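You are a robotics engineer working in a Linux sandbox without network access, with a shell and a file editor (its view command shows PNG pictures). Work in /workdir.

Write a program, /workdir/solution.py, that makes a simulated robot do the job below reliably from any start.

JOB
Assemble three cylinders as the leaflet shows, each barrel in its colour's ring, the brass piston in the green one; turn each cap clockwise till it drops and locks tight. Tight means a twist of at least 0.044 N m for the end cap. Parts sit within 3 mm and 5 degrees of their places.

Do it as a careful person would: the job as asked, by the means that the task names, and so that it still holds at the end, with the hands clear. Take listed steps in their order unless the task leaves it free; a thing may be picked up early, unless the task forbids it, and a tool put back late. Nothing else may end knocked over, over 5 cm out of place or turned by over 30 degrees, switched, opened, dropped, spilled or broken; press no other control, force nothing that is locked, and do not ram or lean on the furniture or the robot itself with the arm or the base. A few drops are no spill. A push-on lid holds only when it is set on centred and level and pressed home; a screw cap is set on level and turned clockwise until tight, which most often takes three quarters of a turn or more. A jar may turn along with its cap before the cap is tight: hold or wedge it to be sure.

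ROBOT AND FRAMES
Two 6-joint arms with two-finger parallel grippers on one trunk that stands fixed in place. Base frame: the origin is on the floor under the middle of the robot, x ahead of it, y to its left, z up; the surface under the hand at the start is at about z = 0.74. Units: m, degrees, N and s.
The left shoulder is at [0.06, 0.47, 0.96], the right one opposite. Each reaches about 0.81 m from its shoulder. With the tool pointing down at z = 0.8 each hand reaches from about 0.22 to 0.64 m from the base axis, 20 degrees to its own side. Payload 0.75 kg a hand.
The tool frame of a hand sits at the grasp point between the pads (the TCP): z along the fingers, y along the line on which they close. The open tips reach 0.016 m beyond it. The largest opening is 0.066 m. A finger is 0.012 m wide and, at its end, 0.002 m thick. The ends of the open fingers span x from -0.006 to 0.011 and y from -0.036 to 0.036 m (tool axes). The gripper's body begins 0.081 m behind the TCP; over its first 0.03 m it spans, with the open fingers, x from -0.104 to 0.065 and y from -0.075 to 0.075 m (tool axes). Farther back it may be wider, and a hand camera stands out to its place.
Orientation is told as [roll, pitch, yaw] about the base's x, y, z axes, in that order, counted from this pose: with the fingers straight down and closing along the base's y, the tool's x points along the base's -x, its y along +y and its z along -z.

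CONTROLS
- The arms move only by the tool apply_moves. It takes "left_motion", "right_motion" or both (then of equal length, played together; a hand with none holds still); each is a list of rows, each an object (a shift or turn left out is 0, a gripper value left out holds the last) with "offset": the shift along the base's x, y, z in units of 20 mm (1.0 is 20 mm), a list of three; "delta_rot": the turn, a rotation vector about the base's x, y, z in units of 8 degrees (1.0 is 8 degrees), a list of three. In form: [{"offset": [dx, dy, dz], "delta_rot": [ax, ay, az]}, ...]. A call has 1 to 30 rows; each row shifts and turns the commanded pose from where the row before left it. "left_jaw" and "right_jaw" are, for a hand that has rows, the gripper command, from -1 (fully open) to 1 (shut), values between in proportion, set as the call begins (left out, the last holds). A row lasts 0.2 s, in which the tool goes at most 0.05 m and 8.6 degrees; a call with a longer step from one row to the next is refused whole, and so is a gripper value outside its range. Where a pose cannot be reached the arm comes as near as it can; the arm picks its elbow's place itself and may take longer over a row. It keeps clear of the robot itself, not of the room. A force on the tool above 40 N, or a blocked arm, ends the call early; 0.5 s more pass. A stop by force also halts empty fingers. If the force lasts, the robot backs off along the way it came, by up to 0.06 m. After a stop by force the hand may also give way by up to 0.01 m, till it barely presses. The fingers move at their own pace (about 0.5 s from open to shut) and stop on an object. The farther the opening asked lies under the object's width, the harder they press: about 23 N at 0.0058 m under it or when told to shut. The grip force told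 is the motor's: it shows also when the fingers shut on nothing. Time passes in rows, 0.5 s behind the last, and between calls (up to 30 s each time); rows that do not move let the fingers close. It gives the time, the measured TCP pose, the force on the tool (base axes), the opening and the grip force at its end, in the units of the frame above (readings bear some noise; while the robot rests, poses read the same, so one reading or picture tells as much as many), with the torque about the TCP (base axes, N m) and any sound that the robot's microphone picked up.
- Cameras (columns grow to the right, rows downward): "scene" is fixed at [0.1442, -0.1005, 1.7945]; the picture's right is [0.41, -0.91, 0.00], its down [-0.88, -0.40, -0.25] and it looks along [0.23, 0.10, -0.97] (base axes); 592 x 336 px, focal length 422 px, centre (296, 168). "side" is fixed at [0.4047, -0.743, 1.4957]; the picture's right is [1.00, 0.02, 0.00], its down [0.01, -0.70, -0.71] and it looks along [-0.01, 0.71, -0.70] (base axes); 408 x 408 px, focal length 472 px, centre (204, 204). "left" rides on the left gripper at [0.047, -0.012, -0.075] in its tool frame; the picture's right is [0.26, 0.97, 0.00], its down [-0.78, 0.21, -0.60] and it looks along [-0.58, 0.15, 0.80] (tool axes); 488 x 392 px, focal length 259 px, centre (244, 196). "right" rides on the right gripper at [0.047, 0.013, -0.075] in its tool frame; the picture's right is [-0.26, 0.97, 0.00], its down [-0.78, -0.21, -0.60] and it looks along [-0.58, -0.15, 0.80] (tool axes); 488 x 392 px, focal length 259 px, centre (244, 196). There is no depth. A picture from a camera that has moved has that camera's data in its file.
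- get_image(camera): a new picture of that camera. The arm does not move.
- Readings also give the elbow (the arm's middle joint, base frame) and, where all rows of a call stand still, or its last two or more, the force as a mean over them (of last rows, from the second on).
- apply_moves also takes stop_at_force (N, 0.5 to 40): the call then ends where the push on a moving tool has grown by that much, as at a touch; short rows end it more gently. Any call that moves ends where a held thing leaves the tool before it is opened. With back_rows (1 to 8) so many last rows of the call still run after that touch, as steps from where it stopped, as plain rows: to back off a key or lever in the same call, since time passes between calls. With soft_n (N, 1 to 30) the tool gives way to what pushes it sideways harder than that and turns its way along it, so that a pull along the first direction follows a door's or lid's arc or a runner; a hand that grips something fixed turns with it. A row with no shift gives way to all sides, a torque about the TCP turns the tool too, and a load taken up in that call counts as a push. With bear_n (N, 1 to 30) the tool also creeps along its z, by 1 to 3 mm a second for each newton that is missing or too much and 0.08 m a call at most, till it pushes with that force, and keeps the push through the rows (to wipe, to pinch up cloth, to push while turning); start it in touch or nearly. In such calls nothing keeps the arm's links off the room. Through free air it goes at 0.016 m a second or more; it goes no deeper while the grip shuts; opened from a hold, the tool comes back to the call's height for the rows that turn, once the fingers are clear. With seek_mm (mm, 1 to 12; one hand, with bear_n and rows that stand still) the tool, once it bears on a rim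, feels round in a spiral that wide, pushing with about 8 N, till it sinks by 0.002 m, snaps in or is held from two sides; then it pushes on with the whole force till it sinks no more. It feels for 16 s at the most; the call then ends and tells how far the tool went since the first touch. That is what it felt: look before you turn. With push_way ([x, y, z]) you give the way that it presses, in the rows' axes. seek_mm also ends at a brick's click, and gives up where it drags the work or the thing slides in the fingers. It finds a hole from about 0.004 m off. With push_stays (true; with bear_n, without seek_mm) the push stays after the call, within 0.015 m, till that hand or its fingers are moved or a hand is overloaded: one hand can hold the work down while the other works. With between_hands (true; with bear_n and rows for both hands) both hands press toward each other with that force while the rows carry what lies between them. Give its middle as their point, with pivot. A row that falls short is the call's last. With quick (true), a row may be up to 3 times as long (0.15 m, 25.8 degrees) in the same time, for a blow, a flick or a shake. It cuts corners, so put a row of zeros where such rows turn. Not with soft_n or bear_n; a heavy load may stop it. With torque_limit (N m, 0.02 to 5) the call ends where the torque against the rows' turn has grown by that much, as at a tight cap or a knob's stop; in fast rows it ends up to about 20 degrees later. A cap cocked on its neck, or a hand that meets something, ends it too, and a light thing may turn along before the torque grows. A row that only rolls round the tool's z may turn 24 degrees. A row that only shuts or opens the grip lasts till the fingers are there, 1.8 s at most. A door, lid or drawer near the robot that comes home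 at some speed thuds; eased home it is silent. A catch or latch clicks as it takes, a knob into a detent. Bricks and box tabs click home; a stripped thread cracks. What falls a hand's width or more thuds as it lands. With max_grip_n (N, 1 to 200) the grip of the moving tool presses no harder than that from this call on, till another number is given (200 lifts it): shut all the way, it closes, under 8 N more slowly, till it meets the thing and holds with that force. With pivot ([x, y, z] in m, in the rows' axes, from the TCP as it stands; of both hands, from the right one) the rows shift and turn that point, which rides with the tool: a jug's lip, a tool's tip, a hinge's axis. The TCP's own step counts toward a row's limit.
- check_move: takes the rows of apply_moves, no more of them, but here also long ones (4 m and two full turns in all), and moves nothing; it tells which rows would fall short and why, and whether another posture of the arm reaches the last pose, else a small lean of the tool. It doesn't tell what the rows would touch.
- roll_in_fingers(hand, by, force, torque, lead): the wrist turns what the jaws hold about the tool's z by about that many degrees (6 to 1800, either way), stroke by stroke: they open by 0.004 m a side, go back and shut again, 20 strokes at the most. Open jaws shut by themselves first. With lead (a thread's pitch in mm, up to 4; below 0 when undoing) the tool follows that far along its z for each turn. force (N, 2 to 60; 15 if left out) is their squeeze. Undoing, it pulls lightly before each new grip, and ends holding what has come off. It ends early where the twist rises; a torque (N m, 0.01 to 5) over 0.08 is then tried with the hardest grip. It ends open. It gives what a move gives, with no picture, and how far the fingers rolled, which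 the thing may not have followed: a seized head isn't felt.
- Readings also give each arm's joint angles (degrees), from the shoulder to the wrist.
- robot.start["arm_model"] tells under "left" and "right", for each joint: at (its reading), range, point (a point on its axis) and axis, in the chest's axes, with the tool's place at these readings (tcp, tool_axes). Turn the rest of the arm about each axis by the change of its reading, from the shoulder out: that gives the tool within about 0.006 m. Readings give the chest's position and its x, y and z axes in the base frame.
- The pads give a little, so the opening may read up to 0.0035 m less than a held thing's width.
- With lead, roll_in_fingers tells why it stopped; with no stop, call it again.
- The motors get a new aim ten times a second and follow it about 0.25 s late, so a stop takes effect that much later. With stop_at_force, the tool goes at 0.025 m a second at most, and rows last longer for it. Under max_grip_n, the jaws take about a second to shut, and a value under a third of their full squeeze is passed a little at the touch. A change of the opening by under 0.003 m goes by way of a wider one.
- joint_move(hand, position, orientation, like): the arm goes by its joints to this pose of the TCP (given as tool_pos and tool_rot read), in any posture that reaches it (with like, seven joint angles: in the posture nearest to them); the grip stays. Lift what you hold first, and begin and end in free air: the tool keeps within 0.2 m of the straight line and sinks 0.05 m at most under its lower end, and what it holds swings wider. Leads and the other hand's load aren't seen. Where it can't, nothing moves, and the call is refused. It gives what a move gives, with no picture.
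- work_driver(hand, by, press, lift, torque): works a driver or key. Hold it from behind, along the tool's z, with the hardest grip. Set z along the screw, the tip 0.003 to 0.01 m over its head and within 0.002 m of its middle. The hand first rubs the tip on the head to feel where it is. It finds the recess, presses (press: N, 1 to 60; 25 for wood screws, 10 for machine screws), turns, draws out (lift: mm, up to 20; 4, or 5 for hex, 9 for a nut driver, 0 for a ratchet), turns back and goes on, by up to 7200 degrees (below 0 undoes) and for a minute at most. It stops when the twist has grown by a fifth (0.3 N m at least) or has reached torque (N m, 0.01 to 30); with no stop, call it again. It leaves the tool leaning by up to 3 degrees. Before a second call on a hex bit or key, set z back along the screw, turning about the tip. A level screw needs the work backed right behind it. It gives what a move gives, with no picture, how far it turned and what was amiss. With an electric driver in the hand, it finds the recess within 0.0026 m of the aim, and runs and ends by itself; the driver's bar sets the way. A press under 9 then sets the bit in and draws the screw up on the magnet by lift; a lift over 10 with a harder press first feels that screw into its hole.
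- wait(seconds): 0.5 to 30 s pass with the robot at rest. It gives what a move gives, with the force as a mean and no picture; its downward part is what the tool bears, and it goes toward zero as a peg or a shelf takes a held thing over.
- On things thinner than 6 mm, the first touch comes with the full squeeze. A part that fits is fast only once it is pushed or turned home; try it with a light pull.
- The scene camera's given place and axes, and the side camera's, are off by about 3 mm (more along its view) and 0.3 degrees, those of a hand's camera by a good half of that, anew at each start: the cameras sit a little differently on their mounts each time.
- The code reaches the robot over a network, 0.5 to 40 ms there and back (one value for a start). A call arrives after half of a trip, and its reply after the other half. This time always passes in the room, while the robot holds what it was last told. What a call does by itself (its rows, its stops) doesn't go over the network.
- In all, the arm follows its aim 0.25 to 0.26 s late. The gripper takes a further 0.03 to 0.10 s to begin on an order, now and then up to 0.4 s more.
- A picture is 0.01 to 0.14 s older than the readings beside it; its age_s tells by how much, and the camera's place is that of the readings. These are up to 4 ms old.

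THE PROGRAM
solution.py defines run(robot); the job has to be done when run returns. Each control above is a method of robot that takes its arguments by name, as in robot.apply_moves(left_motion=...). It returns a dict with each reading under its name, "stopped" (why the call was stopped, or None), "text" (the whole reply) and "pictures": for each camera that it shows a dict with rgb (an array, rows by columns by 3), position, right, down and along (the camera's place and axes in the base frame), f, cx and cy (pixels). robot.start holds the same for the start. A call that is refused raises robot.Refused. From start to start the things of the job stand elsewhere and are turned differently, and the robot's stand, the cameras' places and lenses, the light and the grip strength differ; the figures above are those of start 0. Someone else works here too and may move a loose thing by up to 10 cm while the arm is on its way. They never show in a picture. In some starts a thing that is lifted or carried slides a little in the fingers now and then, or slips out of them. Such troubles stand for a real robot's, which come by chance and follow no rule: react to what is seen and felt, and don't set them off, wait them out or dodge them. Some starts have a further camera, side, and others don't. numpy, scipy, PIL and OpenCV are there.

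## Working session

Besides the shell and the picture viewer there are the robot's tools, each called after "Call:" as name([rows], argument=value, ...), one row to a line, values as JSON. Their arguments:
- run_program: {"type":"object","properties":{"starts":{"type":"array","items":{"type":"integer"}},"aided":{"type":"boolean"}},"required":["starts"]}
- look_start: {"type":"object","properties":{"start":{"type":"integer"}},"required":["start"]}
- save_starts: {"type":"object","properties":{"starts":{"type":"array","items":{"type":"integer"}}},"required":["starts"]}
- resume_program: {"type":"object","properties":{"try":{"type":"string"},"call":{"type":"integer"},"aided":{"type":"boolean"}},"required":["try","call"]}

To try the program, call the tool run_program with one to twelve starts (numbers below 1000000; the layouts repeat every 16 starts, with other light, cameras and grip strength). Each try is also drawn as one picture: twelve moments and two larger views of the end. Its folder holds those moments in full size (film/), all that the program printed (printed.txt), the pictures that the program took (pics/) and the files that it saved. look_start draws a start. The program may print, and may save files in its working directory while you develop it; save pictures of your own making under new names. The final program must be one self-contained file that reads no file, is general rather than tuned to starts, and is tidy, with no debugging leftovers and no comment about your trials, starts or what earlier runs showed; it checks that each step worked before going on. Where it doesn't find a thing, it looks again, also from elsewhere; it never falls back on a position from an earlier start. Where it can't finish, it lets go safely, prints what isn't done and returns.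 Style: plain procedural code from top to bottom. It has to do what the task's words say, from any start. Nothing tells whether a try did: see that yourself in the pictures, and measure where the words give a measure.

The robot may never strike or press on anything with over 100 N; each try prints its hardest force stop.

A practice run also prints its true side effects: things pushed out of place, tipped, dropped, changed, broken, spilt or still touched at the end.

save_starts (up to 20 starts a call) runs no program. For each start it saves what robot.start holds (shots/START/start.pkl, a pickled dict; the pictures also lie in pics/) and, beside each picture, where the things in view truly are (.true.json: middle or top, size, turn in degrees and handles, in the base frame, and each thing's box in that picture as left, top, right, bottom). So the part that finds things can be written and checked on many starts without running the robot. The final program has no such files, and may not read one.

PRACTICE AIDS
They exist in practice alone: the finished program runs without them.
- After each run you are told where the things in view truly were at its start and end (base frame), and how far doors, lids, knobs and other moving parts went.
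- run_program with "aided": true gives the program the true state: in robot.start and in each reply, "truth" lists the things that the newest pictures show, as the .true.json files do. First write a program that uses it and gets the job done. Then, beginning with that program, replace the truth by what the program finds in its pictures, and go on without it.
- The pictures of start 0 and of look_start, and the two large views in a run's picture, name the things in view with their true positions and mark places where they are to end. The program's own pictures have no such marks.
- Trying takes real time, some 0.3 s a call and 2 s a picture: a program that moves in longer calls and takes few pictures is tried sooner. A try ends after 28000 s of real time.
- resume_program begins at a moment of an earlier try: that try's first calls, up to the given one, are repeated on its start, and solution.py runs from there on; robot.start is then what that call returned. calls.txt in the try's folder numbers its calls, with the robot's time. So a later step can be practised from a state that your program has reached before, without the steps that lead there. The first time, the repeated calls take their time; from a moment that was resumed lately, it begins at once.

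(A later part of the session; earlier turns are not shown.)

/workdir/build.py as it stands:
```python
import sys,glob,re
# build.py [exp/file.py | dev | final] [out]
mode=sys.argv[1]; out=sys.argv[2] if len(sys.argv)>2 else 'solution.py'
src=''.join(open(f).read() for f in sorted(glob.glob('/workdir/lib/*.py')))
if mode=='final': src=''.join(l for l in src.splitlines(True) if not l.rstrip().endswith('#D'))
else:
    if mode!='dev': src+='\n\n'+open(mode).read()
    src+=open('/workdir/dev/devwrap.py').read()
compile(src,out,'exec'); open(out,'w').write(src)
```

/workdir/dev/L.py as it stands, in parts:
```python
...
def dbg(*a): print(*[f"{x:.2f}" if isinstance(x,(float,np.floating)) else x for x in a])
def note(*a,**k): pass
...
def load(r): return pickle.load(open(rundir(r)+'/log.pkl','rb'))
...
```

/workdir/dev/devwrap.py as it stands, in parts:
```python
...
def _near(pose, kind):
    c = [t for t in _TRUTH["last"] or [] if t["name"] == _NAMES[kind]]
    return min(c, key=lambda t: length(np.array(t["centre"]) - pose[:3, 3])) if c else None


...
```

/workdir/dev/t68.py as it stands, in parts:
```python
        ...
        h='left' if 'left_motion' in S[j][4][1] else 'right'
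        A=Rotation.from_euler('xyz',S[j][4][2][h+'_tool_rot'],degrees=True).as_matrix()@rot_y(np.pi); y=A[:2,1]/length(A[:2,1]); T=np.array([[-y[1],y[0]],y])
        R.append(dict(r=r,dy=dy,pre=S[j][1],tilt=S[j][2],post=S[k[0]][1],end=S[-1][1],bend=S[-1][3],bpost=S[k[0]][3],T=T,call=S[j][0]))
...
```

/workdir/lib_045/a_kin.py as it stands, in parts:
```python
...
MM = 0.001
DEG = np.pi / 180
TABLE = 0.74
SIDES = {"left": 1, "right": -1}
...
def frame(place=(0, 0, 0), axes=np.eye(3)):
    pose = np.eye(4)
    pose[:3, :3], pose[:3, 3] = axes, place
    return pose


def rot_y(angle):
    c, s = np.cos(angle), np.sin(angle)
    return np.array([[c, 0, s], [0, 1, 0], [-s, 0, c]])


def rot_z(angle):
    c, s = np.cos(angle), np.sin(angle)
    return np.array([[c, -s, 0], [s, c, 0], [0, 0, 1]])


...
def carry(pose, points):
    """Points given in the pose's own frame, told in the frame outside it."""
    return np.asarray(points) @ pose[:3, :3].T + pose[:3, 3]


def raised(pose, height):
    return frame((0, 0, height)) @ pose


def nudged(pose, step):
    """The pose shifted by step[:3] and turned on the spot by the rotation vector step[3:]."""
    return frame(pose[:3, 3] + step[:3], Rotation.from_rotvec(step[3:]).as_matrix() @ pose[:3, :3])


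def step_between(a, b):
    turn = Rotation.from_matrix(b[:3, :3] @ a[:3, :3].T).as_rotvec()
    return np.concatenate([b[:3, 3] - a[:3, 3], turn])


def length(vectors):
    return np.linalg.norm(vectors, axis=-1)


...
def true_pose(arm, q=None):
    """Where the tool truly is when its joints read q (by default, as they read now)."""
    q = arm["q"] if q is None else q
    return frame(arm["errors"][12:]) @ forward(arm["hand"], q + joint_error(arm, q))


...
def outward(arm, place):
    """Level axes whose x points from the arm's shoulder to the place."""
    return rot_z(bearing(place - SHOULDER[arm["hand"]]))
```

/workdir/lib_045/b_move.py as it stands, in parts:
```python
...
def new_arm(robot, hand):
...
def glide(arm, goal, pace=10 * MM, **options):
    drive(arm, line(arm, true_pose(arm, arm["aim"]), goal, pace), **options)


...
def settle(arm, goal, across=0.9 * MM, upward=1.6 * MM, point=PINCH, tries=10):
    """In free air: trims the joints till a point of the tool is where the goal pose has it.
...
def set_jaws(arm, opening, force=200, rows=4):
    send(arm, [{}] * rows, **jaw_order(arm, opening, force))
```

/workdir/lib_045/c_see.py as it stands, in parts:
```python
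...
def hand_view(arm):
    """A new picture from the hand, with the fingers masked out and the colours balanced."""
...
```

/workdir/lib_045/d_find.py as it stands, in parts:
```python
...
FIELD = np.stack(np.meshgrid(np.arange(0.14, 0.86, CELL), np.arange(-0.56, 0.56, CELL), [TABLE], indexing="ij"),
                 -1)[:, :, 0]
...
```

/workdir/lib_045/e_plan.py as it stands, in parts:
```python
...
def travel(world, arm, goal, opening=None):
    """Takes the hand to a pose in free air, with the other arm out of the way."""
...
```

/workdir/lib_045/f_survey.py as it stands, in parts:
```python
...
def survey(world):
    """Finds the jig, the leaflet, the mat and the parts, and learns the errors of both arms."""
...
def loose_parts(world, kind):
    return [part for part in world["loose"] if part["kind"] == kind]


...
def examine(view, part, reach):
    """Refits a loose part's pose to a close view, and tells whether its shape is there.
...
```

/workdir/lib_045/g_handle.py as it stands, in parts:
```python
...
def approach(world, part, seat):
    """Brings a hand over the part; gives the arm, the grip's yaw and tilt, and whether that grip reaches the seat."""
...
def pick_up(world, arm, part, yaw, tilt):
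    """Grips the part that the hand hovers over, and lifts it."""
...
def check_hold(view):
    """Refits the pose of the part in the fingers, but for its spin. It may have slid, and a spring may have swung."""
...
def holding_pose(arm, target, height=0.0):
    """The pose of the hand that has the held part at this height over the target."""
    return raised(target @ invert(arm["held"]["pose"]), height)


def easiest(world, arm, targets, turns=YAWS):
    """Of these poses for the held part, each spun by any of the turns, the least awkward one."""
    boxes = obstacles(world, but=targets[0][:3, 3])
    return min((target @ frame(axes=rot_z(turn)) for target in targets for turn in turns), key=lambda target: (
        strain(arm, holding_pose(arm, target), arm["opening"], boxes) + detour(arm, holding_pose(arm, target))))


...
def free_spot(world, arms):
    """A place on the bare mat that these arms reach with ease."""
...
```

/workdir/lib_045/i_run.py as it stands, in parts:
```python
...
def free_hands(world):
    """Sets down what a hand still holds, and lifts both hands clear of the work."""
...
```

View /workdir/dev/m5.png

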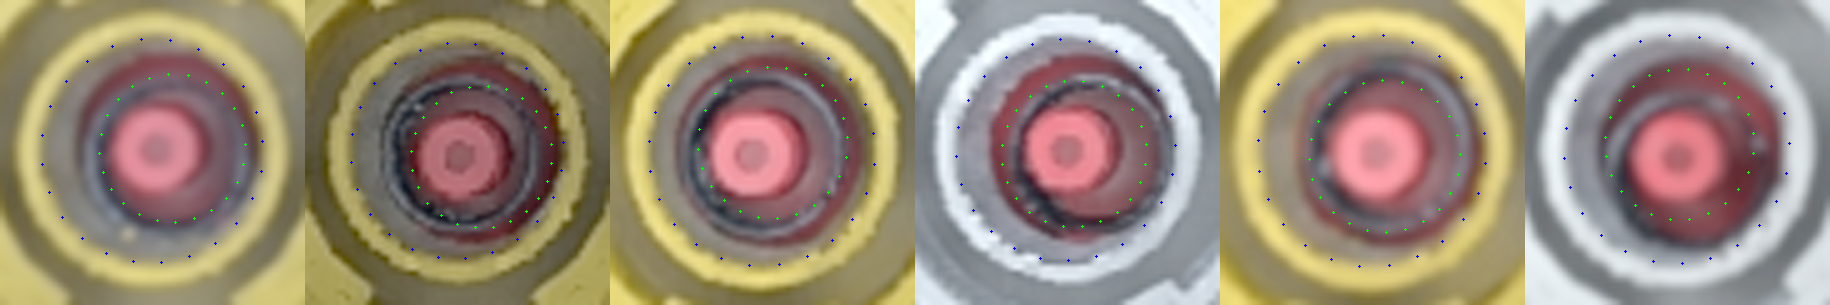

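Call:
run_program(starts=[314171,314172,314173,314174,314175,314176,314177,314178,314179,314180], aided=false)

```text
start 314171: the program ran to its end; ended at 1033 s after 750 calls; force stops 0; side effects: none; picture: runs/048_start314171/film.png
truly, at the start (base frame, m): wide-bore barrel middle [0.601, 0.026, 0.752], turned -43.0 degrees; large piston middle [0.364, 0.081, 0.751], turned -100.0 degrees; coil spring middle [0.479, -0.068, 0.748], turned -14.0 degrees; narrow-bore barrel middle [0.433, 0.115, 0.752], turned 66.0 degrees; small piston middle [0.68, -0.235, 0.751], turned 164.0 degrees; coil spring middle [0.584, 0.095, 0.748], turned -136.0 degrees; wide-bore barrel middle [0.598, 0.235, 0.752], turned -15.0 degrees; large piston middle [0.408, -0.043, 0.751], turned -13.0 degrees; coil spring middle [0.597, -0.042, 0.748], turned -123.0 degrees; end cap middle [0.426, -0.104, 0.764], turned -91.0 degrees; end cap middle [0.424, -0.162, 0.764], turned -56.0 degrees; end cap middle [0.423, -0.22, 0.764], turned -21.0 degrees; cap stand middle [0.424, -0.162, 0.752], turned -91.0 degrees; small parts tray middle [0.57, -0.175, 0.744], turned -90.0 degrees
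truly, at the end (base frame, m): wide-bore barrel middle [0.52, 0.15, 0.766], turned -113.0 degrees; large piston middle [0.519, -0.011, 0.767], turned 146.0 degrees; narrow-bore barrel middle [0.52, 0.07, 0.766], turned 18.0 degrees; small piston middle [0.52, 0.07, 0.767], turned 67.0 degrees; coil spring middle [0.521, 0.149, 0.769], turned 57.0 degrees; wide-bore barrel middle [0.52, -0.011, 0.766], turned -143.0 degrees; large piston middle [0.521, 0.15, 0.767], turned -128.0 degrees; coil spring middle [0.52, -0.011, 0.769], turned 137.0 degrees; end cap middle [0.52, 0.15, 0.779], turned 128.0 degrees; end cap middle [0.52, -0.011, 0.779], turned -143.0 degrees; end cap middle [0.52, 0.07, 0.779], turned -98.0 degrees; black lead middle [0.428, -0.425, 0.743]; blue lead middle [0.428, -0.575, 0.743]; red tape gun middle [0.509, 0.569, 0.769], turned 10.0 degrees; black plug middle [0.555, -0.449, 0.746], turned -90.0 degrees; black plug middle [0.555, -0.401, 0.746], turned -90.0 degrees

start 314172: the program ran to its end; ended at 925 s after 684 calls; force stops 0; side effects: none; picture: runs/048_start314172/film.png
truly, at the start (base frame, m): wide-bore barrel middle [0.269, 0.268, 0.752], turned 118.0 degrees; large piston middle [0.25, -0.283, 0.751], turned -1.0 degrees; coil spring middle [0.326, -0.095, 0.748], turned -52.0 degrees; narrow-bore barrel middle [0.285, 0.101, 0.752], turned 163.0 degrees; small piston middle [0.544, -0.081, 0.751], turned -173.0 degrees; wide-bore barrel middle [0.512, -0.026, 0.752], turned 76.0 degrees; large piston middle [0.498, -0.14, 0.751], turned -143.0 degrees; end cap middle [0.334, -0.205, 0.764], turned -84.0 degrees; end cap middle [0.34, -0.262, 0.764], turned -49.0 degrees; end cap middle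 [0.346, -0.32, 0.764], turned -14.0 degrees; cap stand middle [0.34, -0.262, 0.752], turned -84.0 degrees; small parts tray middle [0.47, -0.275, 0.744], turned -90.0 degrees; leaflet middle [0.722, -0.018, 0.873], turned -94.0 degrees; black plug middle [0.455, -0.501, 0.746], turned -90.0 degrees; black lead middle [0.328, -0.525, 0.743]
truly, at the end (base frame, m): wide-bore barrel middle [0.42, 0.05, 0.766], turned 60.0 degrees; large piston middle [0.42, 0.05, 0.767], turned 116.0 degrees; narrow-bore barrel middle [0.42, -0.03, 0.766], turned 169.0 degrees; small piston middle [0.419, -0.03, 0.767], turned 75.0 degrees; wide-bore barrel middle [0.419, -0.11, 0.766], turned -39.0 degrees; large piston middle [0.42, -0.11, 0.767], turned 102.0 degrees; coil spring middle [0.42, 0.049, 0.769], turned -92.0 degrees; end cap middle [0.42, -0.03, 0.779], turned 55.0 degrees; end cap middle [0.419, -0.11, 0.779], turned -160.0 degrees; end cap middle [0.42, 0.05, 0.779], turned 61.0 degrees; red tape gun middle [0.409, 0.469, 0.769], turned 10.0 degrees; black lead middle [0.328, -0.525, 0.743]; black plug middle [0.455, -0.501, 0.746], turned -90.0 degrees; black plug middle [0.455, -0.549, 0.746], turned -90.0 degrees; cap stand middle [0.34, -0.263, 0.752], turned -84.0 degrees; small parts tray middle [0.47, -0.275, 0.744], turned -90.0 degrees
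truly, parts that move: brown carton back wall turns from 90 (shut) to 0 (open) degrees: 178 at the start, 178 to 178 on the way, 178 at the end; brown carton back bottom flap turns from 90 (shut) to 0 (open) degrees: 0 at the start, 0 to 0 on the way, 0 at the end; brown carton right wall turns from 90 (shut) to 0 (open) degrees: 2 at the start, 2 to 2 on the way, 2 at the end; brown carton right top flap turns from 90 (shut) to 0 (open) degrees: -0 at the start, -0 to -0 on the way, -0 at the end

start 314173: the program ran to its end; ended at 892 s after 669 calls; force stops 0; side effects: none; picture: runs/048_start314173/film.png
truly, at the start (base frame, m): wide-bore barrel middle [0.36, 0.049, 0.752], turned 174.0 degrees; large piston middle [0.419, -0.09, 0.751], turned -153.0 degrees; coil spring middle [0.334, -0.228, 0.748], turned 120.0 degrees; narrow-bore barrel middle [0.556, 0.323, 0.752], turned 10.0 degrees; small piston middle [0.573, -0.01, 0.751], turned 113.0 degrees; coil spring middle [0.698, -0.237, 0.748], turned 75.0 degrees; wide-bore barrel middle [0.332, -0.114, 0.752], turned -168.0 degrees; large piston middle [0.545, -0.055, 0.751], turned 132.0 degrees; end cap middle [0.4, -0.221, 0.764], turned -93.0 degrees; end cap middle [0.398, -0.279, 0.764], turned -58.0 degrees; end cap middle [0.395, -0.337, 0.764], turned -23.0 degrees; cap stand middle [0.398, -0.279, 0.752], turned -93.0 degrees; small parts tray middle [0.52, -0.275, 0.744], turned -90.0 degrees; black plug middle [0.505, -0.501, 0.746], turned -90.0 degrees; black lead middle [0.378, -0.525, 0.743]
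truly, at the end (base frame, m): wide-bore barrel middle [0.47, 0.05, 0.766], turned 101.0 degrees; large piston middle [0.47, -0.109, 0.767], turned 72.0 degrees; coil spring middle [0.47, 0.05, 0.769], turned -152.0 degrees; narrow-bore barrel middle [0.47, -0.03, 0.766], turned -59.0 degrees; small piston middle [0.47, -0.03, 0.767], turned -7.0 degrees; coil spring middle [0.47, -0.03, 0.769], turned 5.0 degrees; wide-bore barrel middle [0.469, -0.11, 0.766], turned 115.0 degrees; large piston middle [0.469, 0.051, 0.767], turned -7.0 degrees; coil spring middle [0.471, -0.109, 0.769], turned 89.0 degrees; end cap middle [0.469, -0.11, 0.779], turned 117.0 degrees; end cap middle [0.47, -0.03, 0.779], turned -61.0 degrees; end cap middle [0.47, 0.05, 0.779], turned -17.0 degrees; red tape gun middle [0.459, 0.469, 0.769], turned 10.0 degrees; black lead middle [0.378, -0.525, 0.743]; black plug middle [0.505, -0.501, 0.746], turned -90.0 degrees; cap stand middle [0.398, -0.279, 0.752], turned -93.0 degrees
truly, parts that move: brown carton right bottom flap turns from 90 (shut) to 0 (open) degrees: -0 at the start, -0 to -0 on the way, -0 at the end; brown carton right wall turns from 90 (shut) to 0 (open) degrees: 2 at the start, 2 to 2 on the way, 2 at the end; brown carton back bottom flap turns from 90 (shut) to 0 (open) degrees: 0 at the start, 0 to 0 on the way, 0 at the end; brown carton back wall turns from 90 (shut) to 0 (open) degrees: 178 at the start, 178 to 178 on the way, 178 at the end

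start 314174: the program ran to its end; ended at 1095 s after 796 calls; force stops 0; side effects: none; picture: runs/048_start314174/film.png
truly, at the start (base frame, m): wide-bore barrel middle [0.477, 0.202, 0.752], turned 64.0 degrees; large piston middle [0.28, 0.051, 0.751], turned 146.0 degrees; coil spring middle [0.303, -0.291, 0.748], turned 162.0 degrees; narrow-bore barrel middle [0.491, 0.126, 0.752], turned -34.0 degrees; small piston middle [0.604, -0.254, 0.751], turned -156.0 degrees; coil spring middle [0.284, -0.002, 0.748], turned -43.0 degrees; wide-bore barrel middle [0.345, 0.023, 0.752], turned 33.0 degrees; large piston middle [0.471, -0.067, 0.751], turned 82.0 degrees; coil spring middle [0.581, -0.315, 0.748], turned -4.0 degrees; end cap middle [0.362, -0.127, 0.764], turned -121.0 degrees; end cap middle [0.332, -0.177, 0.764], turned -86.0 degrees; end cap middle [0.303, -0.227, 0.764], turned -51.0 degrees; cap stand middle [0.332, -0.177, 0.752], turned -121.0 degrees; small parts tray middle [0.47, -0.225, 0.744], turned -90.0 degrees; leaflet middle [0.667, -0.011, 0.873], turned -94.0 degrees
truly, at the end (base frame, m): wide-bore barrel middle [0.42, 0.1, 0.766], turned -96.0 degrees; large piston middle [0.421, 0.1, 0.767], turned 25.0 degrees; narrow-bore barrel middle [0.42, 0.02, 0.766], turned -177.0 degrees; small piston middle [0.42, 0.021, 0.767], turned 72.0 degrees; wide-bore barrel middle [0.419, -0.06, 0.766], turned -110.0 degrees; large piston middle [0.42, -0.061, 0.767], turned -42.0 degrees; coil spring middle [0.42, -0.063, 0.769], turned -111.0 degrees; end cap middle [0.419, -0.06, 0.779], turned 12.0 degrees; end cap middle [0.42, 0.1, 0.779], turned 25.0 degrees; end cap middle [0.42, 0.02, 0.779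], turned -63.0 degrees; red tape gun middle [0.409, 0.519, 0.769], turned 10.0 degrees; black lead middle [0.328, -0.475, 0.743]; black plug middle [0.455, -0.451, 0.746], turned -90.0 degrees; black plug middle [0.455, -0.499, 0.746], turned -90.0 degrees; blue plug middle [0.455, -0.601, 0.746], turned -90.0 degrees; blue lead middle [0.328, -0.625, 0.743]
truly, parts that move: brown carton right wall turns from 90 (shut) to 0 (open) degrees: 2 at the start, 2 to 2 on the way, 2 at the end

start 314175: the program ran to its end; ended at 929 s after 675 calls; force stops 0; side effects: none; picture: runs/048_start314175/film.png
truly, at the start (base frame, m): wide-bore barrel middle [0.571, 0.069, 0.752], turned -6.0 degrees; large piston middle [0.38, -0.105, 0.751], turned 11.0 degrees; coil spring middle [0.571, -0.153, 0.748], turned -126.0 degrees; narrow-bore barrel middle [0.41, -0.166, 0.752], turned -135.0 degrees; small piston middle [0.612, -0.396, 0.751], turned -16.0 degrees; coil spring middle [0.352, -0.037, 0.748], turned 47.0 degrees; wide-bore barrel middle [0.416, 0.126, 0.752], turned 161.0 degrees; large piston middle [0.394, 0.027, 0.751], turned -177.0 degrees; end cap middle [0.403, -0.28, 0.764], turned -88.0 degrees; end cap middle [0.405, -0.338, 0.764], turned -53.0 degrees; end cap middle [0.407, -0.396, 0.764], turned -18.0 degrees; cap stand middle [0.405, -0.338, 0.752], turned -88.0 degrees; small parts tray middle [0.52, -0.325, 0.744], turned -90.0 degrees; red tape gun middle [0.459, 0.419, 0.769], turned 10.0 degrees
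truly, at the end (base frame, m): wide-bore barrel middle [0.47, -0.001, 0.766], turned -61.0 degrees; large piston middle [0.47, -0.001, 0.767], turned -127.0 degrees; coil spring middle [0.469, -0.08, 0.769], turned 113.0 degrees; narrow-bore barrel middle [0.47, -0.08, 0.766], turned 22.0 degrees; small piston middle [0.47, -0.079, 0.767], turned -117.0 degrees; coil spring middle [0.47, -0.157, 0.769], turned -86.0 degrees; wide-bore barrel middle [0.47, -0.16, 0.766], turned 97.0 degrees; large piston middle [0.471, -0.159, 0.767], turned 17.0 degrees; coil spring middle [0.471, -0.001, 0.769], turned -125.0 degrees; end cap middle [0.47, -0.16, 0.779], turned 103.0 degrees; end cap middle [0.47, -0.001, 0.779], turned 176.0 degrees; end cap middle [0.47, -0.08, 0.779], turned 146.0 degrees; red tape gun middle [0.459, 0.419, 0.769], turned 10.0 degrees; cap stand middle [0.405, -0.338, 0.752], turned -88.0 degrees; black lead middle [0.378, -0.575, 0.743]; black plug middle [0.505, -0.551, 0.746], turned -90.0 degrees
truly, parts that move: brown carton right bottom flap turns from 90 (shut) to 0 (open) degrees: -0 at the start, -0 to -0 on the way, -0 at the end; brown carton right wall turns from 90 (shut) to 0 (open) degrees: 2 at the start, 2 to 2 on the way, 2 at the end; brown carton back bottom flap turns from 90 (shut) to 0 (open) degrees: 0 at the start, 0 to 0 on the way, 0 at the end; brown carton back wall turns from 90 (shut) to 0 (open) degrees: 178 at the start, 178 to 178 on the way, 178 at the end

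start 314176: the program ran to its end; ended at 1025 s after 708 calls; force stops 0; side effects: none; picture: runs/048_start314176/film.png
truly, at the start (base frame, m): wide-bore barrel middle [0.414, 0.263, 0.752], turned 66.0 degrees; large piston middle [0.331, -0.089, 0.751], turned -131.0 degrees; coil spring middle [0.522, -0.215, 0.748], turned 28.0 degrees; narrow-bore barrel middle [0.373, 0.155, 0.752], turned 6.0 degrees; small piston middle [0.389, -0.115, 0.751], turned -68.0 degrees; coil spring middle [0.65, -0.359, 0.748], turned 99.0 degrees; wide-bore barrel middle [0.388, 0.06, 0.752], turned 67.0 degrees; large piston middle [0.544, -0.128, 0.751], turned 85.0 degrees; coil spring middle [0.563, -0.186, 0.748], turned -47.0 degrees; end cap middle [0.398, -0.223, 0.764], turned -102.0 degrees; end cap middle [0.386, -0.28, 0.764], turned -67.0 degrees; end cap middle [0.374, -0.337, 0.764], turned -32.0 degrees; cap stand middle [0.386, -0.28, 0.752], turned -102.0 degrees; red tape gun middle [0.459, 0.419, 0.769], turned 10.0 degrees; small parts tray middle [0.52, -0.325, 0.744], turned -90.0 degrees; leaflet middle [0.735, -0.088, 0.873], turned -92.0 degrees
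truly, at the end (base frame, m): wide-bore barrel middle [0.47, 0.0, 0.766], turned 146.0 degrees; large piston middle [0.471, -0.001, 0.767], turned 88.0 degrees; coil spring middle [0.47, -0.079, 0.769], turned -91.0 degrees; narrow-bore barrel middle [0.47, -0.08, 0.766], turned -144.0 degrees; small piston middle [0.47, -0.079, 0.767], turned 98.0 degrees; coil spring middle [0.469, -0.159, 0.769], turned -13.0 degrees; wide-bore barrel middle [0.469, -0.16, 0.766], turned -88.0 degrees; large piston middle [0.47, -0.16, 0.767], turned -39.0 degrees; coil spring middle [0.472, -0.001, 0.769], turned -63.0 degrees; end cap middle [0.47, 0.0, 0.779], turned 28.0 degrees; end cap middle [0.469, -0.16, 0.779], turned 149.0 degrees; end cap middle [0.47, -0.08, 0.779], turned -127.0 degrees; red tape gun middle [0.459, 0.419, 0.769], turned 10.0 degrees; black lead middle [0.378, -0.575, 0.743]; cap stand middle [0.385, -0.279, 0.752], turned -102.0 degrees; black plug middle [0.505, -0.551, 0.746], turned -90.0 degrees
truly, parts that move: brown carton right bottom flap turns from 90 (shut) to 0 (open) degrees: -0 at the start, -0 to -0 on the way, -0 at the end; brown carton right wall turns from 90 (shut) to 0 (open) degrees: 2 at the start, 2 to 2 on the way, 2 at the end; brown carton back bottom flap turns from 90 (shut) to 0 (open) degrees: 0 at the start, 0 to 0 on the way, 0 at the end; brown carton back wall turns from 90 (shut) to 0 (open) degrees: 178 at the start, 178 to 178 on the way, 178 at the end

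start 314177: the program ran to its end; ended at 1105 s after 793 calls; force stops 0; side effects: none; picture: runs/048_start314177/film.png
truly, at the start (base frame, m): wide-bore barrel middle [0.451, -0.089, 0.752], turned -165.0 degrees; large piston middle [0.382, -0.148, 0.751], turned 88.0 degrees; coil spring middle [0.585, 0.034, 0.748], turned -6.0 degrees; narrow-bore barrel middle [0.381, 0.039, 0.752], turned -120.0 degrees; small piston middle [0.734, -0.235, 0.751], turned 76.0 degrees; coil spring middle [0.5, -0.217, 0.75], turned -150.0 degrees; wide-bore barrel middle [0.42, 0.206, 0.752], turned 21.0 degrees; large piston middle [0.439, 0.032, 0.751], turned 10.0 degrees; coil spring middle [0.363, -0.275, 0.748], turned -123.0 degrees; end cap middle [0.433, -0.232, 0.764], turned -91.0 degrees; end cap middle [0.432, -0.29, 0.764], turned -56.0 degrees; end cap middle [0.432, -0.348, 0.764], turned -21.0 degrees; cap stand middle [0.432, -0.29, 0.752], turned -91.0 degrees; small parts tray middle [0.57, -0.325, 0.744], turned -90.0 degrees; red tape gun middle [0.509, 0.419, 0.769], turned 10.0 degrees
truly, at the end (base frame, m): wide-bore barrel middle [0.52, -0.001, 0.766], turned -151.0 degrees; large piston middle [0.519, -0.16, 0.767], turned -109.0 degrees; narrow-bore barrel middle [0.52, -0.08, 0.766], turned 156.0 degrees; small piston middle [0.52, -0.081, 0.767], turned -98.0 degrees; coil spring middle [0.52, -0.081, 0.769], turned 136.0 degrees; wide-bore barrel middle [0.52, -0.16, 0.766], turned 97.0 degrees; large piston middle [0.52, -0.001, 0.767], turned -14.0 degrees; coil spring middle [0.521, -0.002, 0.769], turned 53.0 degrees; end cap middle [0.52, -0.001, 0.779], turned -34.0 degrees; end cap middle [0.52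, -0.08, 0.779], turned 36.0 degrees; end cap middle [0.52, -0.16, 0.779], turned -144.0 degrees; red tape gun middle [0.509, 0.419, 0.769], turned 10.0 degrees; black lead middle [0.428, -0.575, 0.743]; cap stand middle [0.431, -0.291, 0.752], turned -91.0 degrees; black plug middle [0.555, -0.551, 0.746], turned -90.0 degrees; small parts tray middle [0.57, -0.325, 0.744], turned -90.0 degrees
truly, parts that move: brown carton back bottom flap turns from 90 (shut) to 0 (open) degrees: 0 at the start, 0 to 0 on the way, 0 at the end; brown carton right bottom flap turns from 90 (shut) to 0 (open) degrees: -0 at the start, -0 to -0 on the way, -0 at the end; brown carton right wall turns from 90 (shut) to 0 (open) degrees: 2 at the start, 2 to 2 on the way, 2 at the end

start 314178: the program ran to its end; ended at 971 s after 750 calls; force stops 0; side effects: none; picture: runs/048_start314178/film.png
truly, at the start (base frame, m): wide-bore barrel middle [0.375, 0.156, 0.752], turned 2.0 degrees; large piston middle [0.595, -0.12, 0.751], turned -62.0 degrees; coil spring middle [0.59, -0.005, 0.748], turned 91.0 degrees; narrow-bore barrel middle [0.383, -0.021, 0.752], turned 120.0 degrees; small piston middle [0.563, -0.043, 0.751], turned 163.0 degrees; coil spring middle [0.645, -0.236, 0.748], turned 140.0 degrees; wide-bore barrel middle [0.536, 0.131, 0.752], turned 111.0 degrees; large piston middle [0.591, 0.092, 0.751], turned -151.0 degrees; coil spring middle [0.325, -0.093, 0.748], turned 35.0 degrees; end cap middle [0.43, -0.177, 0.764], turned -96.0 degrees; end cap middle [0.424, -0.235, 0.764], turned -61.0 degrees; end cap middle [0.419, -0.293, 0.764], turned -26.0 degrees; cap stand middle [0.424, -0.235, 0.752], turned -96.0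 degrees; small parts tray middle [0.52, -0.225, 0.744], turned -90.0 degrees
truly, at the end (base frame, m): wide-bore barrel middle [0.47, 0.1, 0.766], turned -57.0 degrees; large piston middle [0.47, -0.06, 0.767], turned -168.0 degrees; coil spring middle [0.469, -0.06, 0.769], turned -11.0 degrees; narrow-bore barrel middle [0.47, 0.019, 0.766], turned 22.0 degrees; small piston middle [0.47, 0.019, 0.767], turned 94.0 degrees; coil spring middle [0.471, 0.099, 0.769], turned 15.0 degrees; wide-bore barrel middle [0.47, -0.06, 0.766], turned -78.0 degrees; large piston middle [0.47, 0.101, 0.767], turned 58.0 degrees; coil spring middle [0.471, 0.02, 0.769], turned -57.0 degrees; end cap middle [0.47, 0.019, 0.779], turned -98.0 degrees; end cap middle [0.47, -0.06, 0.779], turned -80.0 degrees; end cap middle [0.47, 0.1, 0.779], turned 66.0 degrees; black lead middle [0.378, -0.475, 0.743]; red tape gun middle [0.459, 0.519, 0.769], turned 10.0 degrees; black plug middle [0.505, -0.451, 0.746], turned -90.0 degrees; black plug middle [0.505, -0.499, 0.746], turned -90.0 degrees

start 314179: the program ran to its end; ended at 1110 s after 816 calls; force stops 0; side effects: none; picture: runs/048_start314179/film.png
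truly, at the start (base frame, m): wide-bore barrel middle [0.271, 0.23, 0.752], turned -122.0 degrees; large piston middle [0.285, -0.163, 0.751], turned 89.0 degrees; coil spring middle [0.301, -0.027, 0.748], turned -106.0 degrees; narrow-bore barrel middle [0.358, 0.161, 0.752], turned -130.0 degrees; small piston middle [0.653, -0.324, 0.751], turned -165.0 degrees; coil spring middle [0.469, -0.134, 0.748], turned 21.0 degrees; wide-bore barrel middle [0.512, -0.033, 0.752], turned 161.0 degrees; large piston middle [0.234, -0.198, 0.751], turned 130.0 degrees; coil spring middle [0.504, -0.228, 0.748], turned 5.0 degrees; end cap middle [0.315, -0.223, 0.764], turned -76.0 degrees; end cap middle [0.329, -0.279, 0.764], turned -41.0 degrees; end cap middle [0.342, -0.335, 0.764], turned -6.0 degrees; cap stand middle [0.329, -0.279, 0.752], turned -76.0 degrees; small parts tray middle [0.47, -0.325, 0.744], turned -90.0 degrees; red tape gun middle [0.409, 0.419, 0.769], turned 10.0 degrees; leaflet middle [0.706, -0.033, 0.873], turned -92.0 degrees
truly, at the end (base frame, m): wide-bore barrel middle [0.42, 0.0, 0.766], turned -11.0 degrees; large piston middle [0.419, 0.0, 0.767], turned 24.0 degrees; coil spring middle [0.419, -0.08, 0.769], turned 121.0 degrees; narrow-bore barrel middle [0.419, -0.08, 0.766], turned -74.0 degrees; small piston middle [0.419, -0.08, 0.767], turned 90.0 degrees; coil spring middle [0.421, -0.158, 0.769], turned -113.0 degrees; wide-bore barrel middle [0.42, -0.16, 0.766], turned -4.0 degrees; large piston middle [0.42, -0.16, 0.767], turned 7.0 degrees; coil spring middle [0.417, 0.001, 0.769], turned -50.0 degrees; end cap middle [0.42, -0.16, 0.779], turned 110.0 degrees; end cap middle [0.42, 0.0, 0.779], turned -12.0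 degrees; end cap middle [0.419, -0.08, 0.779], turned 156.0 degrees; red tape gun middle [0.409, 0.419, 0.769], turned 10.0 degrees; black plug middle [0.455, -0.551, 0.746], turned -90.0 degrees; black lead middle [0.328, -0.575, 0.743]; small parts tray middle [0.47, -0.325, 0.744], turned -90.0 degrees
truly, parts that move: brown carton right wall turns from 90 (shut) to 0 (open) degrees: 2 at the start, 2 to 2 on the way, 2 at the end; brown carton right bottom flap turns from 90 (shut) to 0 (open) degrees: -0 at the start, -0 to -0 on the way, -0 at the end

start 314180: the program ran to its end; ended at 961 s after 701 calls; force stops 0; side effects: none; picture: runs/048_start314180/film.png
truly, at the start (base frame, m): wide-bore barrel middle [0.533, -0.058, 0.752], turned 108.0 degrees; large piston middle [0.415, 0.05, 0.751], turned 60.0 degrees; coil spring middle [0.514, -0.135, 0.748], turned -40.0 degrees; narrow-bore barrel middle [0.38, 0.294, 0.752], turned -123.0 degrees; small piston middle [0.336, -0.002, 0.751], turned 100.0 degrees; coil spring middle [0.594, -0.172, 0.75], turned 30.0 degrees; wide-bore barrel middle [0.387, 0.206, 0.752], turned -31.0 degrees; large piston middle [0.419, -0.099, 0.751], turned 39.0 degrees; coil spring middle [0.293, -0.125, 0.748], turned -6.0 degrees; end cap middle [0.388, -0.167, 0.764], turned -76.0 degrees; end cap middle [0.403, -0.223, 0.764], turned -41.0 degrees; end cap middle [0.417, -0.279, 0.764], turned -6.0 degrees; cap stand middle [0.403, -0.223, 0.752], turned -76.0 degrees; small parts tray middle [0.528, -0.239, 0.744], turned -95.0 degrees; red tape gun middle [0.459, 0.519, 0.769], turned 10.0 degrees; leaflet middle [0.748, 0.045, 0.873], turned -93.0 degrees
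truly, at the end (base frame, m): wide-bore barrel middle [0.47, 0.1, 0.766], turned 12.0 degrees; large piston middle [0.47, 0.101, 0.767], turned -75.0 degrees; narrow-bore barrel middle [0.47, 0.02, 0.766], turned -130.0 degrees; small piston middle [0.47, 0.02, 0.767], turned -13.0 degrees; coil spring middle [0.471, 0.02, 0.769], turned -72.0 degrees; wide-bore barrel middle [0.47, -0.06, 0.766], turned -44.0 degrees; large piston middle [0.47, -0.06, 0.767], turned -86.0 degrees; coil spring middle [0.471, 0.101, 0.769], turned -104.0 degrees; end cap middle [0.47, -0.06, 0.779], turned 77.0 degrees; end cap middle [0.47, 0.02, 0.779], turned 103.0 degrees; end cap middle [0.47, 0.1, 0.779], turned 133.0 degrees; black lead middle [0.378, -0.475, 0.743]; red tape gun middle [0.459, 0.519, 0.769], turned 10.0 degrees; black plug middle [0.505, -0.451, 0.746], turned -90.0 degrees; black plug middle [0.505, -0.499, 0.746], turned -90.0 degrees; blue lead middle [0.378, -0.625, 0.743]
truly, parts that move: brown carton right bottom flap turns from 90 (shut) to 0 (open) degrees: -0 at the start, -0 to -0 on the way, -0 at the end; brown carton back bottom flap turns from 90 (shut) to 0 (open) degrees: 0 at the start, 0 to 0 on the way, 0 at the end
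```

```bash
cd /workdir/dev; cat > t69.py <<'EOF'
from L import *
# per wide bore: series of barrel, piston, spring, cap states once the spring is seated
R=[]
for d in sorted(sum([glob.glob('/workdir/runs/%s*'%a) for a in sys.argv[1:]],[])):
    r=d.split('/')[-1]; D=load(r); M=[n for n in D['notes'] if n['tag']=='mat']
    if not M: continue
    jig=M[0]['jig'][:2,3]
    c=np.array([round((jig[0]-.02)/.05)*.05+.02,round((jig[1]-.02)/.05)*.05+.02])
    for dy in (.08,-.08):
        S=[];cur={}
        locks=[n['call'] for n in D['notes'] if n['tag']=='lock' and length(n['fits'][0][1][:2,3]-c-(0,dy))<.02]
        for i,l in enumerate(D['log']):
            seen=set()
            for t in ([] if isinstance(l[2],str) else l[2].get('truth',[])):
                o=(np.array(t['centre'])-(*(c+(0,dy)),.769))*1000; k=t['name'].split()[-1]
                if length(o[:2])<8: cur[k]=np.r_[o,t['yaw'],t['tilt']]; seen.add(k)
            if {'spring','barrel','piston'}<=seen and (S or cur['spring'][2]<.5): S.append(dict(cur,i=i+1,jaw=any('jaw' in x for x in l[1])))
        if S and locks: R.append(dict(r=r,dy=dy,S=S,locks=locks))
pickle.dump(R,open('spr2.pkl','wb'))
w=lambda a:(a+180)%360-180
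def rel(s): return rot_z(-s['barrel'][3]*DEG)[:2,:2]@(s['spring']-s['barrel'])[:2]
def ry(s): return s['spring'][3]-s['barrel'][3]
A=[]
for x in R:
    S=x['S']; a=[s for s in S if s['i']<=x['locks'][0]]; 
    if len(a)<3 or S[-1]['i']<x['locks'][-1]+10: continue
    p=S[2]; m=[s for s in S if s['i']>=x['locks'][0]][0]; e=S[-1]
    lifted=max(s['barrel'][4] for s in a)>0 or max(s['barrel'][2] for s in a)>-2.5
    A.append([lifted,length(rel(m)-rel(p)),abs(w(ry(m)-ry(p))),length(rel(e)-rel(m)),abs(w(ry(e)-ry(m))),length(rel(p)),length(rel(m)),length(rel(e))])
A=np.array(A); print('cols: cap-on shift, yaw | turning shift, yaw | r post, mid, end')
for v in (0,1): g=A[A[:,0]==v,1:]; print('barrel lifted',v,len(g),'rms',np.sqrt((g**2).mean(0)),'median',np.median(g,0))
EOF
python3 t69.py 036 037 040 041 045
```

```text
cols: cap-on shift, yaw | turning shift, yaw | r post, mid, end
barrel lifted 0 13 rms [1.62 1.39 0.89 0.62 1.21 1.54 1.44] median [1.   1.   0.86 0.   1.   1.41 1.  ]
barrel lifted 1 87 rms [1.4  2.03 0.96 0.55 1.64 1.77 1.59] median [1.   1.   0.88 0.   1.41 1.41 1.41]
```

```bash
cd /workdir/dev; cat > t70.py <<'EOF'
from L import *
from collections import defaultdict
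R=pickle.load(open('spr2.pkl','rb')); E=defaultdict(list); cache={}; ex=[]
for x in R:
    if x['r'][:3]<sys.argv[1]: continue
    if x['r'] not in cache: cache={x['r']:load(x['r'])['log']}
    log=cache[x['r']]; S=[s for s in x['S'] if s['i']<=x['locks'][0]]
    for a,b in zip(S[1:],S[2:]):
        k=log[b['i']-1][1]; jaw=[v for n,v in k.items() if 'jaw' in n]; rows=[v for n,v in k.items() if 'motion' in n]
        near='cap' in b and b['cap'][2]<17
        if b['i']-a['i']>1: t='gap'+('-cap' if near else '')
        elif not near: t='idle'
        elif jaw and not any(rows[0]): t='close%d'%k['max_grip_n'] if jaw[0]>.99 else 'open after '+('nudge' if any('jaw' in n for n in log[b['i']-3][1]) else 'set')
        elif rows and len(rows[0])<3: t='trim/short'
        else: t='other'
        d=((b['spring']-b['barrel'])-(a['spring']-a['barrel']))[:2]
        E[t].append([d@d,length((b['spring']-a['spring'])[:2])**2,length((b['barrel']-a['barrel'])[:2])**2,b['barrel'][4]>0,b['barrel'][2]>-2.5,length((b['spring']-b['barrel'])[:2])**2-length((a['spring']-a['barrel'])[:2])**2])
        if d@d>3.5: ex.append('%s:%d %s b%s>%s s%s>%s'%(x['r'][9:],b['i'],t,*[v.round().astype(int) for v in (a['barrel'][[0,1,4]],b['barrel'][[0,1,4]],a['spring'][:2],b['spring'][:2])]))
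for t,v in E.items(): print('%-18s n %4d  sums: rel2, spring2, barrel2, tilted, lifted, d(r2)'%(t,len(v)),np.sum(v,0).round())
print(' | '.join(ex[:8]))
EOF
python3 t70.py 040
```

```text
idle               n 9032  sums: rel2, spring2, barrel2, tilted, lifted, d(r2) [ 21.  57.  66.  56.  56. -17.]
trim/short         n  583  sums: rel2, spring2, barrel2, tilted, lifted, d(r2) [145.  97.  92.  65. 147. -13.]
open after set     n   74  sums: rel2, spring2, barrel2, tilted, lifted, d(r2) [123. 132.  15.   0.   0.  43.]
other              n 1238  sums: rel2, spring2, barrel2, tilted, lifted, d(r2) [2. 1. 1. 0. 0. 2.]
gap                n   77  sums: rel2, spring2, barrel2, tilted, lifted, d(r2) [39.  6. 31.  2.  2. 15.]
close3             n   36  sums: rel2, spring2, barrel2, tilted, lifted, d(r2) [30. 59. 29. 16. 25. -8.]
open after nudge   n   36  sums: rel2, spring2, barrel2, tilted, lifted, d(r2) [22.  9. 17.  0.  0. 14.]
gap-cap            n   11  sums: rel2, spring2, barrel2, tilted, lifted, d(r2) [11. 18.  3.  0.  0.  1.]
44:650 trim/short b[1 0 0]>[0 0 0] s[1 0]>[2 0] | 46:428 open after set b[0 0 0]>[1 0 0] s[-1  2]>[3 0] | 46:445 close3 b[1 0 0]>[-1  0  2] s[3 0]>[-2  1] | 47:432 open after set b[0 0 1]>[0 0 0] s[0 0]>[ 2 -2] | 47:632 open after nudge b[-1 -1  1]>[0 0 0] s[-1 -2]>[-2 -2] | 48:747 open after set b[0 0 0]>[0 0 0] s[ 1 -1]>[2 1] | 50:445 open after set b[0 0 0]>[0 0 0] s[-1  2]>[3 0] | 51:512 gap-cap b[ 0 -1  0]>[0 0 0] s[ 1 -2]>[-1  1]
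```

```bash
cd /workdir/dev; cat > t71.py <<'EOF'
from L import *
from collections import defaultdict
R=pickle.load(open('spr2.pkl','rb')); E=defaultdict(list); cache={}; V=defaultdict(list)
for x in R:
    if x['r'][:3]<sys.argv[1]: continue
    if x['r'] not in cache: cache={x['r']:load(x['r'])['log']}
    log=cache[x['r']]; S=[s for s in x['S'] if s['i']<=x['locks'][0]]
    for a,b in zip(S[1:],S[2:]):
        k=log[b['i']-1][1]; jaw=[v for n,v in k.items() if 'jaw' in n]; rows=[v for n,v in k.items() if 'motion' in n]
        if b['i']-a['i']==1 and 'cap' in a and b['cap'][2]<17 and jaw and not any(rows[0]):
            t='close%d'%k['max_grip_n'] if jaw[0]>.99 else 'open '+('nudge' if any('jaw' in n for n in log[b['i']-3][1]) else 'set')
            d=(b['spring']-a['spring'])[:2]
            E[t,round(a['cap'][2]),round(b['cap'][2])].append(round(length(d),1))
            h='left' if 'left_jaw' in k else 'right'; A=Rotation.from_euler('xyz',log[a['i']-1][2][h+'_tool_rot'],degrees=True).as_matrix()@rot_y(np.pi); y=A[:2,1]/length(A[:2,1]); T=np.array([[-y[1],y[0]],y])
            if length(d)>1.9: V[t].append('kick%s cap%s>%s t%d bar%s t%d pis%s'%(*[(T@v).round().astype(int) for v in (d,a['cap'][:2],b['cap'][:2])],a['cap'][4],(T@(b['barrel']-a['barrel'])[:2]).round().astype(int),a['barrel'][4],(T@(b['piston']-a['piston'])[:2]).round().astype(int)))
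for t in sorted(E): print(t,len(E[t]),'rms %.1f'%np.sqrt(np.mean(np.square(E[t]))),'max',max(E[t]),end=' | ')
for t in V: print('\n',t,' | '.join(V[t]).replace('[ ','[').replace('  ',' '))
EOF
python3 t71.py 040
```

```text
('close3', 10, 10) 1 rms 0.0 max 0.0 | ('close3', 13, 10) 3 rms 1.1 max 1.4 | ('close3', 13, 11) 12 rms 1.0 max 1.4 | ('close3', 13, 12) 5 rms 1.3 max 2.0 | ('close3', 13, 13) 11 rms 0.7 max 1.4 | ('close3', 13, 14) 2 rms 1.0 max 1.4 | ('close3', 14, 11) 2 rms 3.7 max 5.1 | ('open nudge', 10, 10) 4 rms 0.5 max 1.0 | ('open nudge', 11, 10) 13 rms 0.5 max 1.4 | ('open nudge', 12, 10) 7 rms 0.5 max 1.4 | ('open nudge', 13, 10) 6 rms 0.0 max 0.0 | ('open nudge', 13, 13) 2 rms 0.0 max 0.0 | ('open nudge', 14, 10) 3 rms 0.6 max 1.0 | ('open nudge', 14, 13) 1 rms 1.0 max 1.0 | ('open set', 10, 10) 5 rms 0.0 max 0.0 | ('open set', 11, 10) 1 rms 1.0 max 1.0 | ('open set', 12, 10) 7 rms 2.4 max 5.0 | ('open set', 13, 10) 15 rms 1.3 max 2.2 | ('open set', 13, 13) 8 rms 0.7 max 1.4 | ('open set', 14, 10) 10 rms 0.8 max 1.4 | ('open set', 14, 13) 20 rms 0.3 max 1.0 | ('open set', 14, 14) 2 rms 3.3 max 4.5 | ('open set', 15, 10) 1 rms 3.0 max 3.0 | ('open set', 15, 13) 1 rms 4.5 max 4.5 | ('open set', 16, 10) 1 rms 0.0 max 0.0 | ('open set', 16, 13) 1 rms 0.0 max 0.0 | ('open set', 17, 13) 1 rms 0.0 max 0.0 | ('open set', 17, 14) 1 rms 2.2 max 2.2 | 
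 open set kick[-2 4] cap[0 0]>[0 -4] t0 bar[0 1] t0 pis[-1 1] | kick[0 -3] cap[0 0]>[0 0] t1 bar[0 0] t1 pis[1 -1] | kick[2 0] cap[1 0]>[0 0] t2 bar[0 0] t0 pis[0 0] | kick[0 -4] cap[2 0]>[0 0] t3 bar[0 0] t0 pis[0 -1] | kick[2 0] cap[-1 0]>[0 0] t1 bar[0 0] t0 pis[2 0] | kick[-1 2] cap[0 0]>[0 0] t1 bar[-1 0] t1 pis[0 0] | kick[-4 -3] cap[1 1]>[0 0] t2 bar[-1 0] t1 pis[-2 -1] | kick[1 -2] cap[3 0]>[2 -2] t6 bar[0 0] t1 pis[-1 1] | kick[1 -3] cap[-1 1]>[0 0] t3 bar[0 0] t0 pis[1 0] | kick[2 1] cap[-1 0]>[0 0] t1 bar[1 0] t0 pis[1 0] | kick[2 -1] cap[0 0]>[1 -1] t1 bar[0 0] t0 pis[0 0]

 close3 kick[0 5] cap[1 4]>[0 1] t5 bar[0 2] t0 pis[0 2] | kick[1 -2] cap[-1 -1]>[0 -1] t6 bar[0 -1] t0 pis[1 -2]
```

```bash
cd /workdir/dev; cat > t72.py <<'EOF'
from L import *
# believed against true place of the spring at the end of lowering
E=[];B=[]
for d in sorted(sum([glob.glob('/workdir/runs/%s*'%a) for a in sys.argv[1:]],[])):
    D=load(d)
    for n in D['notes']:
        if n['tag']=='lower' and n['kind']=='spring' and n['place'][2]>.76 and len(n['trail']):
            l=D['log'][n['call']-1]; h='left' if 'left_motion' in l[1] else 'right'
            T={t['name'].split()[-1]:t for t in l[2]['truth'] if length(t['centre'][:2]-n['place'][:2])<.012}
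            if not {'spring','barrel'}<=set(T) or 'wide' not in T['barrel']['name']: continue
            bel=(outward({'hand':h},n['place'])@n['trail'][-1][:3])[:2]
            A=Rotation.from_euler('xyz',l[2][h+'_tool_rot'],degrees=True).as_matrix()@rot_y(np.pi); y=A[:2,1]/length(A[:2,1]); M=np.array([[-y[1],y[0]],y])
            E.append(M@((np.array(T['spring']['centre'])-T['barrel']['centre'])[:2]*1000-bel)); B.append(n['trail'][-1][:3])
print(len(E),'sight error',np.mean(E,0),np.std(E,0),'believed miss',np.mean(B,0),np.std(B,0))
EOF
python3 t72.py 040 041 045
cd /workdir; cat > exp/drop.py <<'EOF'
def run(robot):
    world = {"robot": robot, "arms": [new_arm(robot, hand) for hand in SIDES], "jig": None, "leaflet": None,
             "mat": np.zeros(FIELD.shape[:2]), "stand": [], "loose": [], "fitted": [], "misses": [], "vain searches": 0, "relays": 0}
    survey(world)
    world["lost at"] = world["jig"][:3, 3]
    spot = frame(free_spot(world, world["arms"][1:]))
    def true_spring(p):
        t = _near(frame(p), "spring"); return np.r_[np.array(t["centre"]) * 1000, t["tilt"]]
    for i, (rep, cant, height, way) in enumerate(itertools.product(range(4), (0, 4), (10, 7), "ABC")):
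        try:
            if not loose_parts(world, "spring"): break
            part = min(loose_parts(world, "spring"), key=lambda p: length(p["pose"][:3, 3] - spot[:3, 3]))
            arm, yaw, tilt, direct = approach(world, part, spot)
            pick_up(world, arm, part, yaw, tilt)
            target = easiest(world, arm, [nudged(spot, np.r_[0, 0, 0, cant * DEG * outward(arm, spot[:3, 3])[:, 1]])])
            travel(world, arm, holding_pose(arm, target, 0.02))
            glide(arm, holding_pose(arm, target, height * MM), pace=4 * MM)
            n = len(_LOG); ok = settle(arm, holding_pose(arm, target, height * MM), across=0.5 * MM, upward=1 * MM, point=arm["held"]["pose"][:3, 3]); n = len(_LOG) - n
            check_hold(hand_view(arm))
            mid = carry(true_pose(arm) @ arm["held"]["pose"], (0, 0, 8 * MM)); a = true_spring(mid); q = true_pose(arm)
            if way in "BC": set_jaws(arm, 0, 1.5, rows=4)
            m = true_spring(mid); w = arm["opening"]
            set_jaws(arm, arm["opening"] + 8 * MM, 1.5 if way == "C" else 200, rows=6)
            b = true_spring(mid); moved = step_between(q, true_pose(arm))[:3] / MM
            arm["held"] = None
            part = dict(part, pose=frame((*mid[:2], TABLE)), score=1.0)
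            seen = examine(hand_view(arm), part, 8 * MM)
            note("drop", way=way, cant=cant, height=height, a=a, m=m, b=b, seen=(part["pose"][:3, 3] - mid) / MM, w=w, w2=arm["opening"], ok=ok, n=n, tool=q, moved=moved)
            if b[3] < 20: world["loose"].append(part)
            glide(arm, raised(true_pose(arm), 0.035), pace=5 * MM)
        except RuntimeError as e:
            dbg("TROUBLE", e); free_hands(world)
EOF
python3 build.py exp/drop.py
```

```text
71 sight error [0.17 0.1 ] [0.61 0.56] believed miss [-0.8  -0.04 -5.57] [0.81 0.5  0.88]
```

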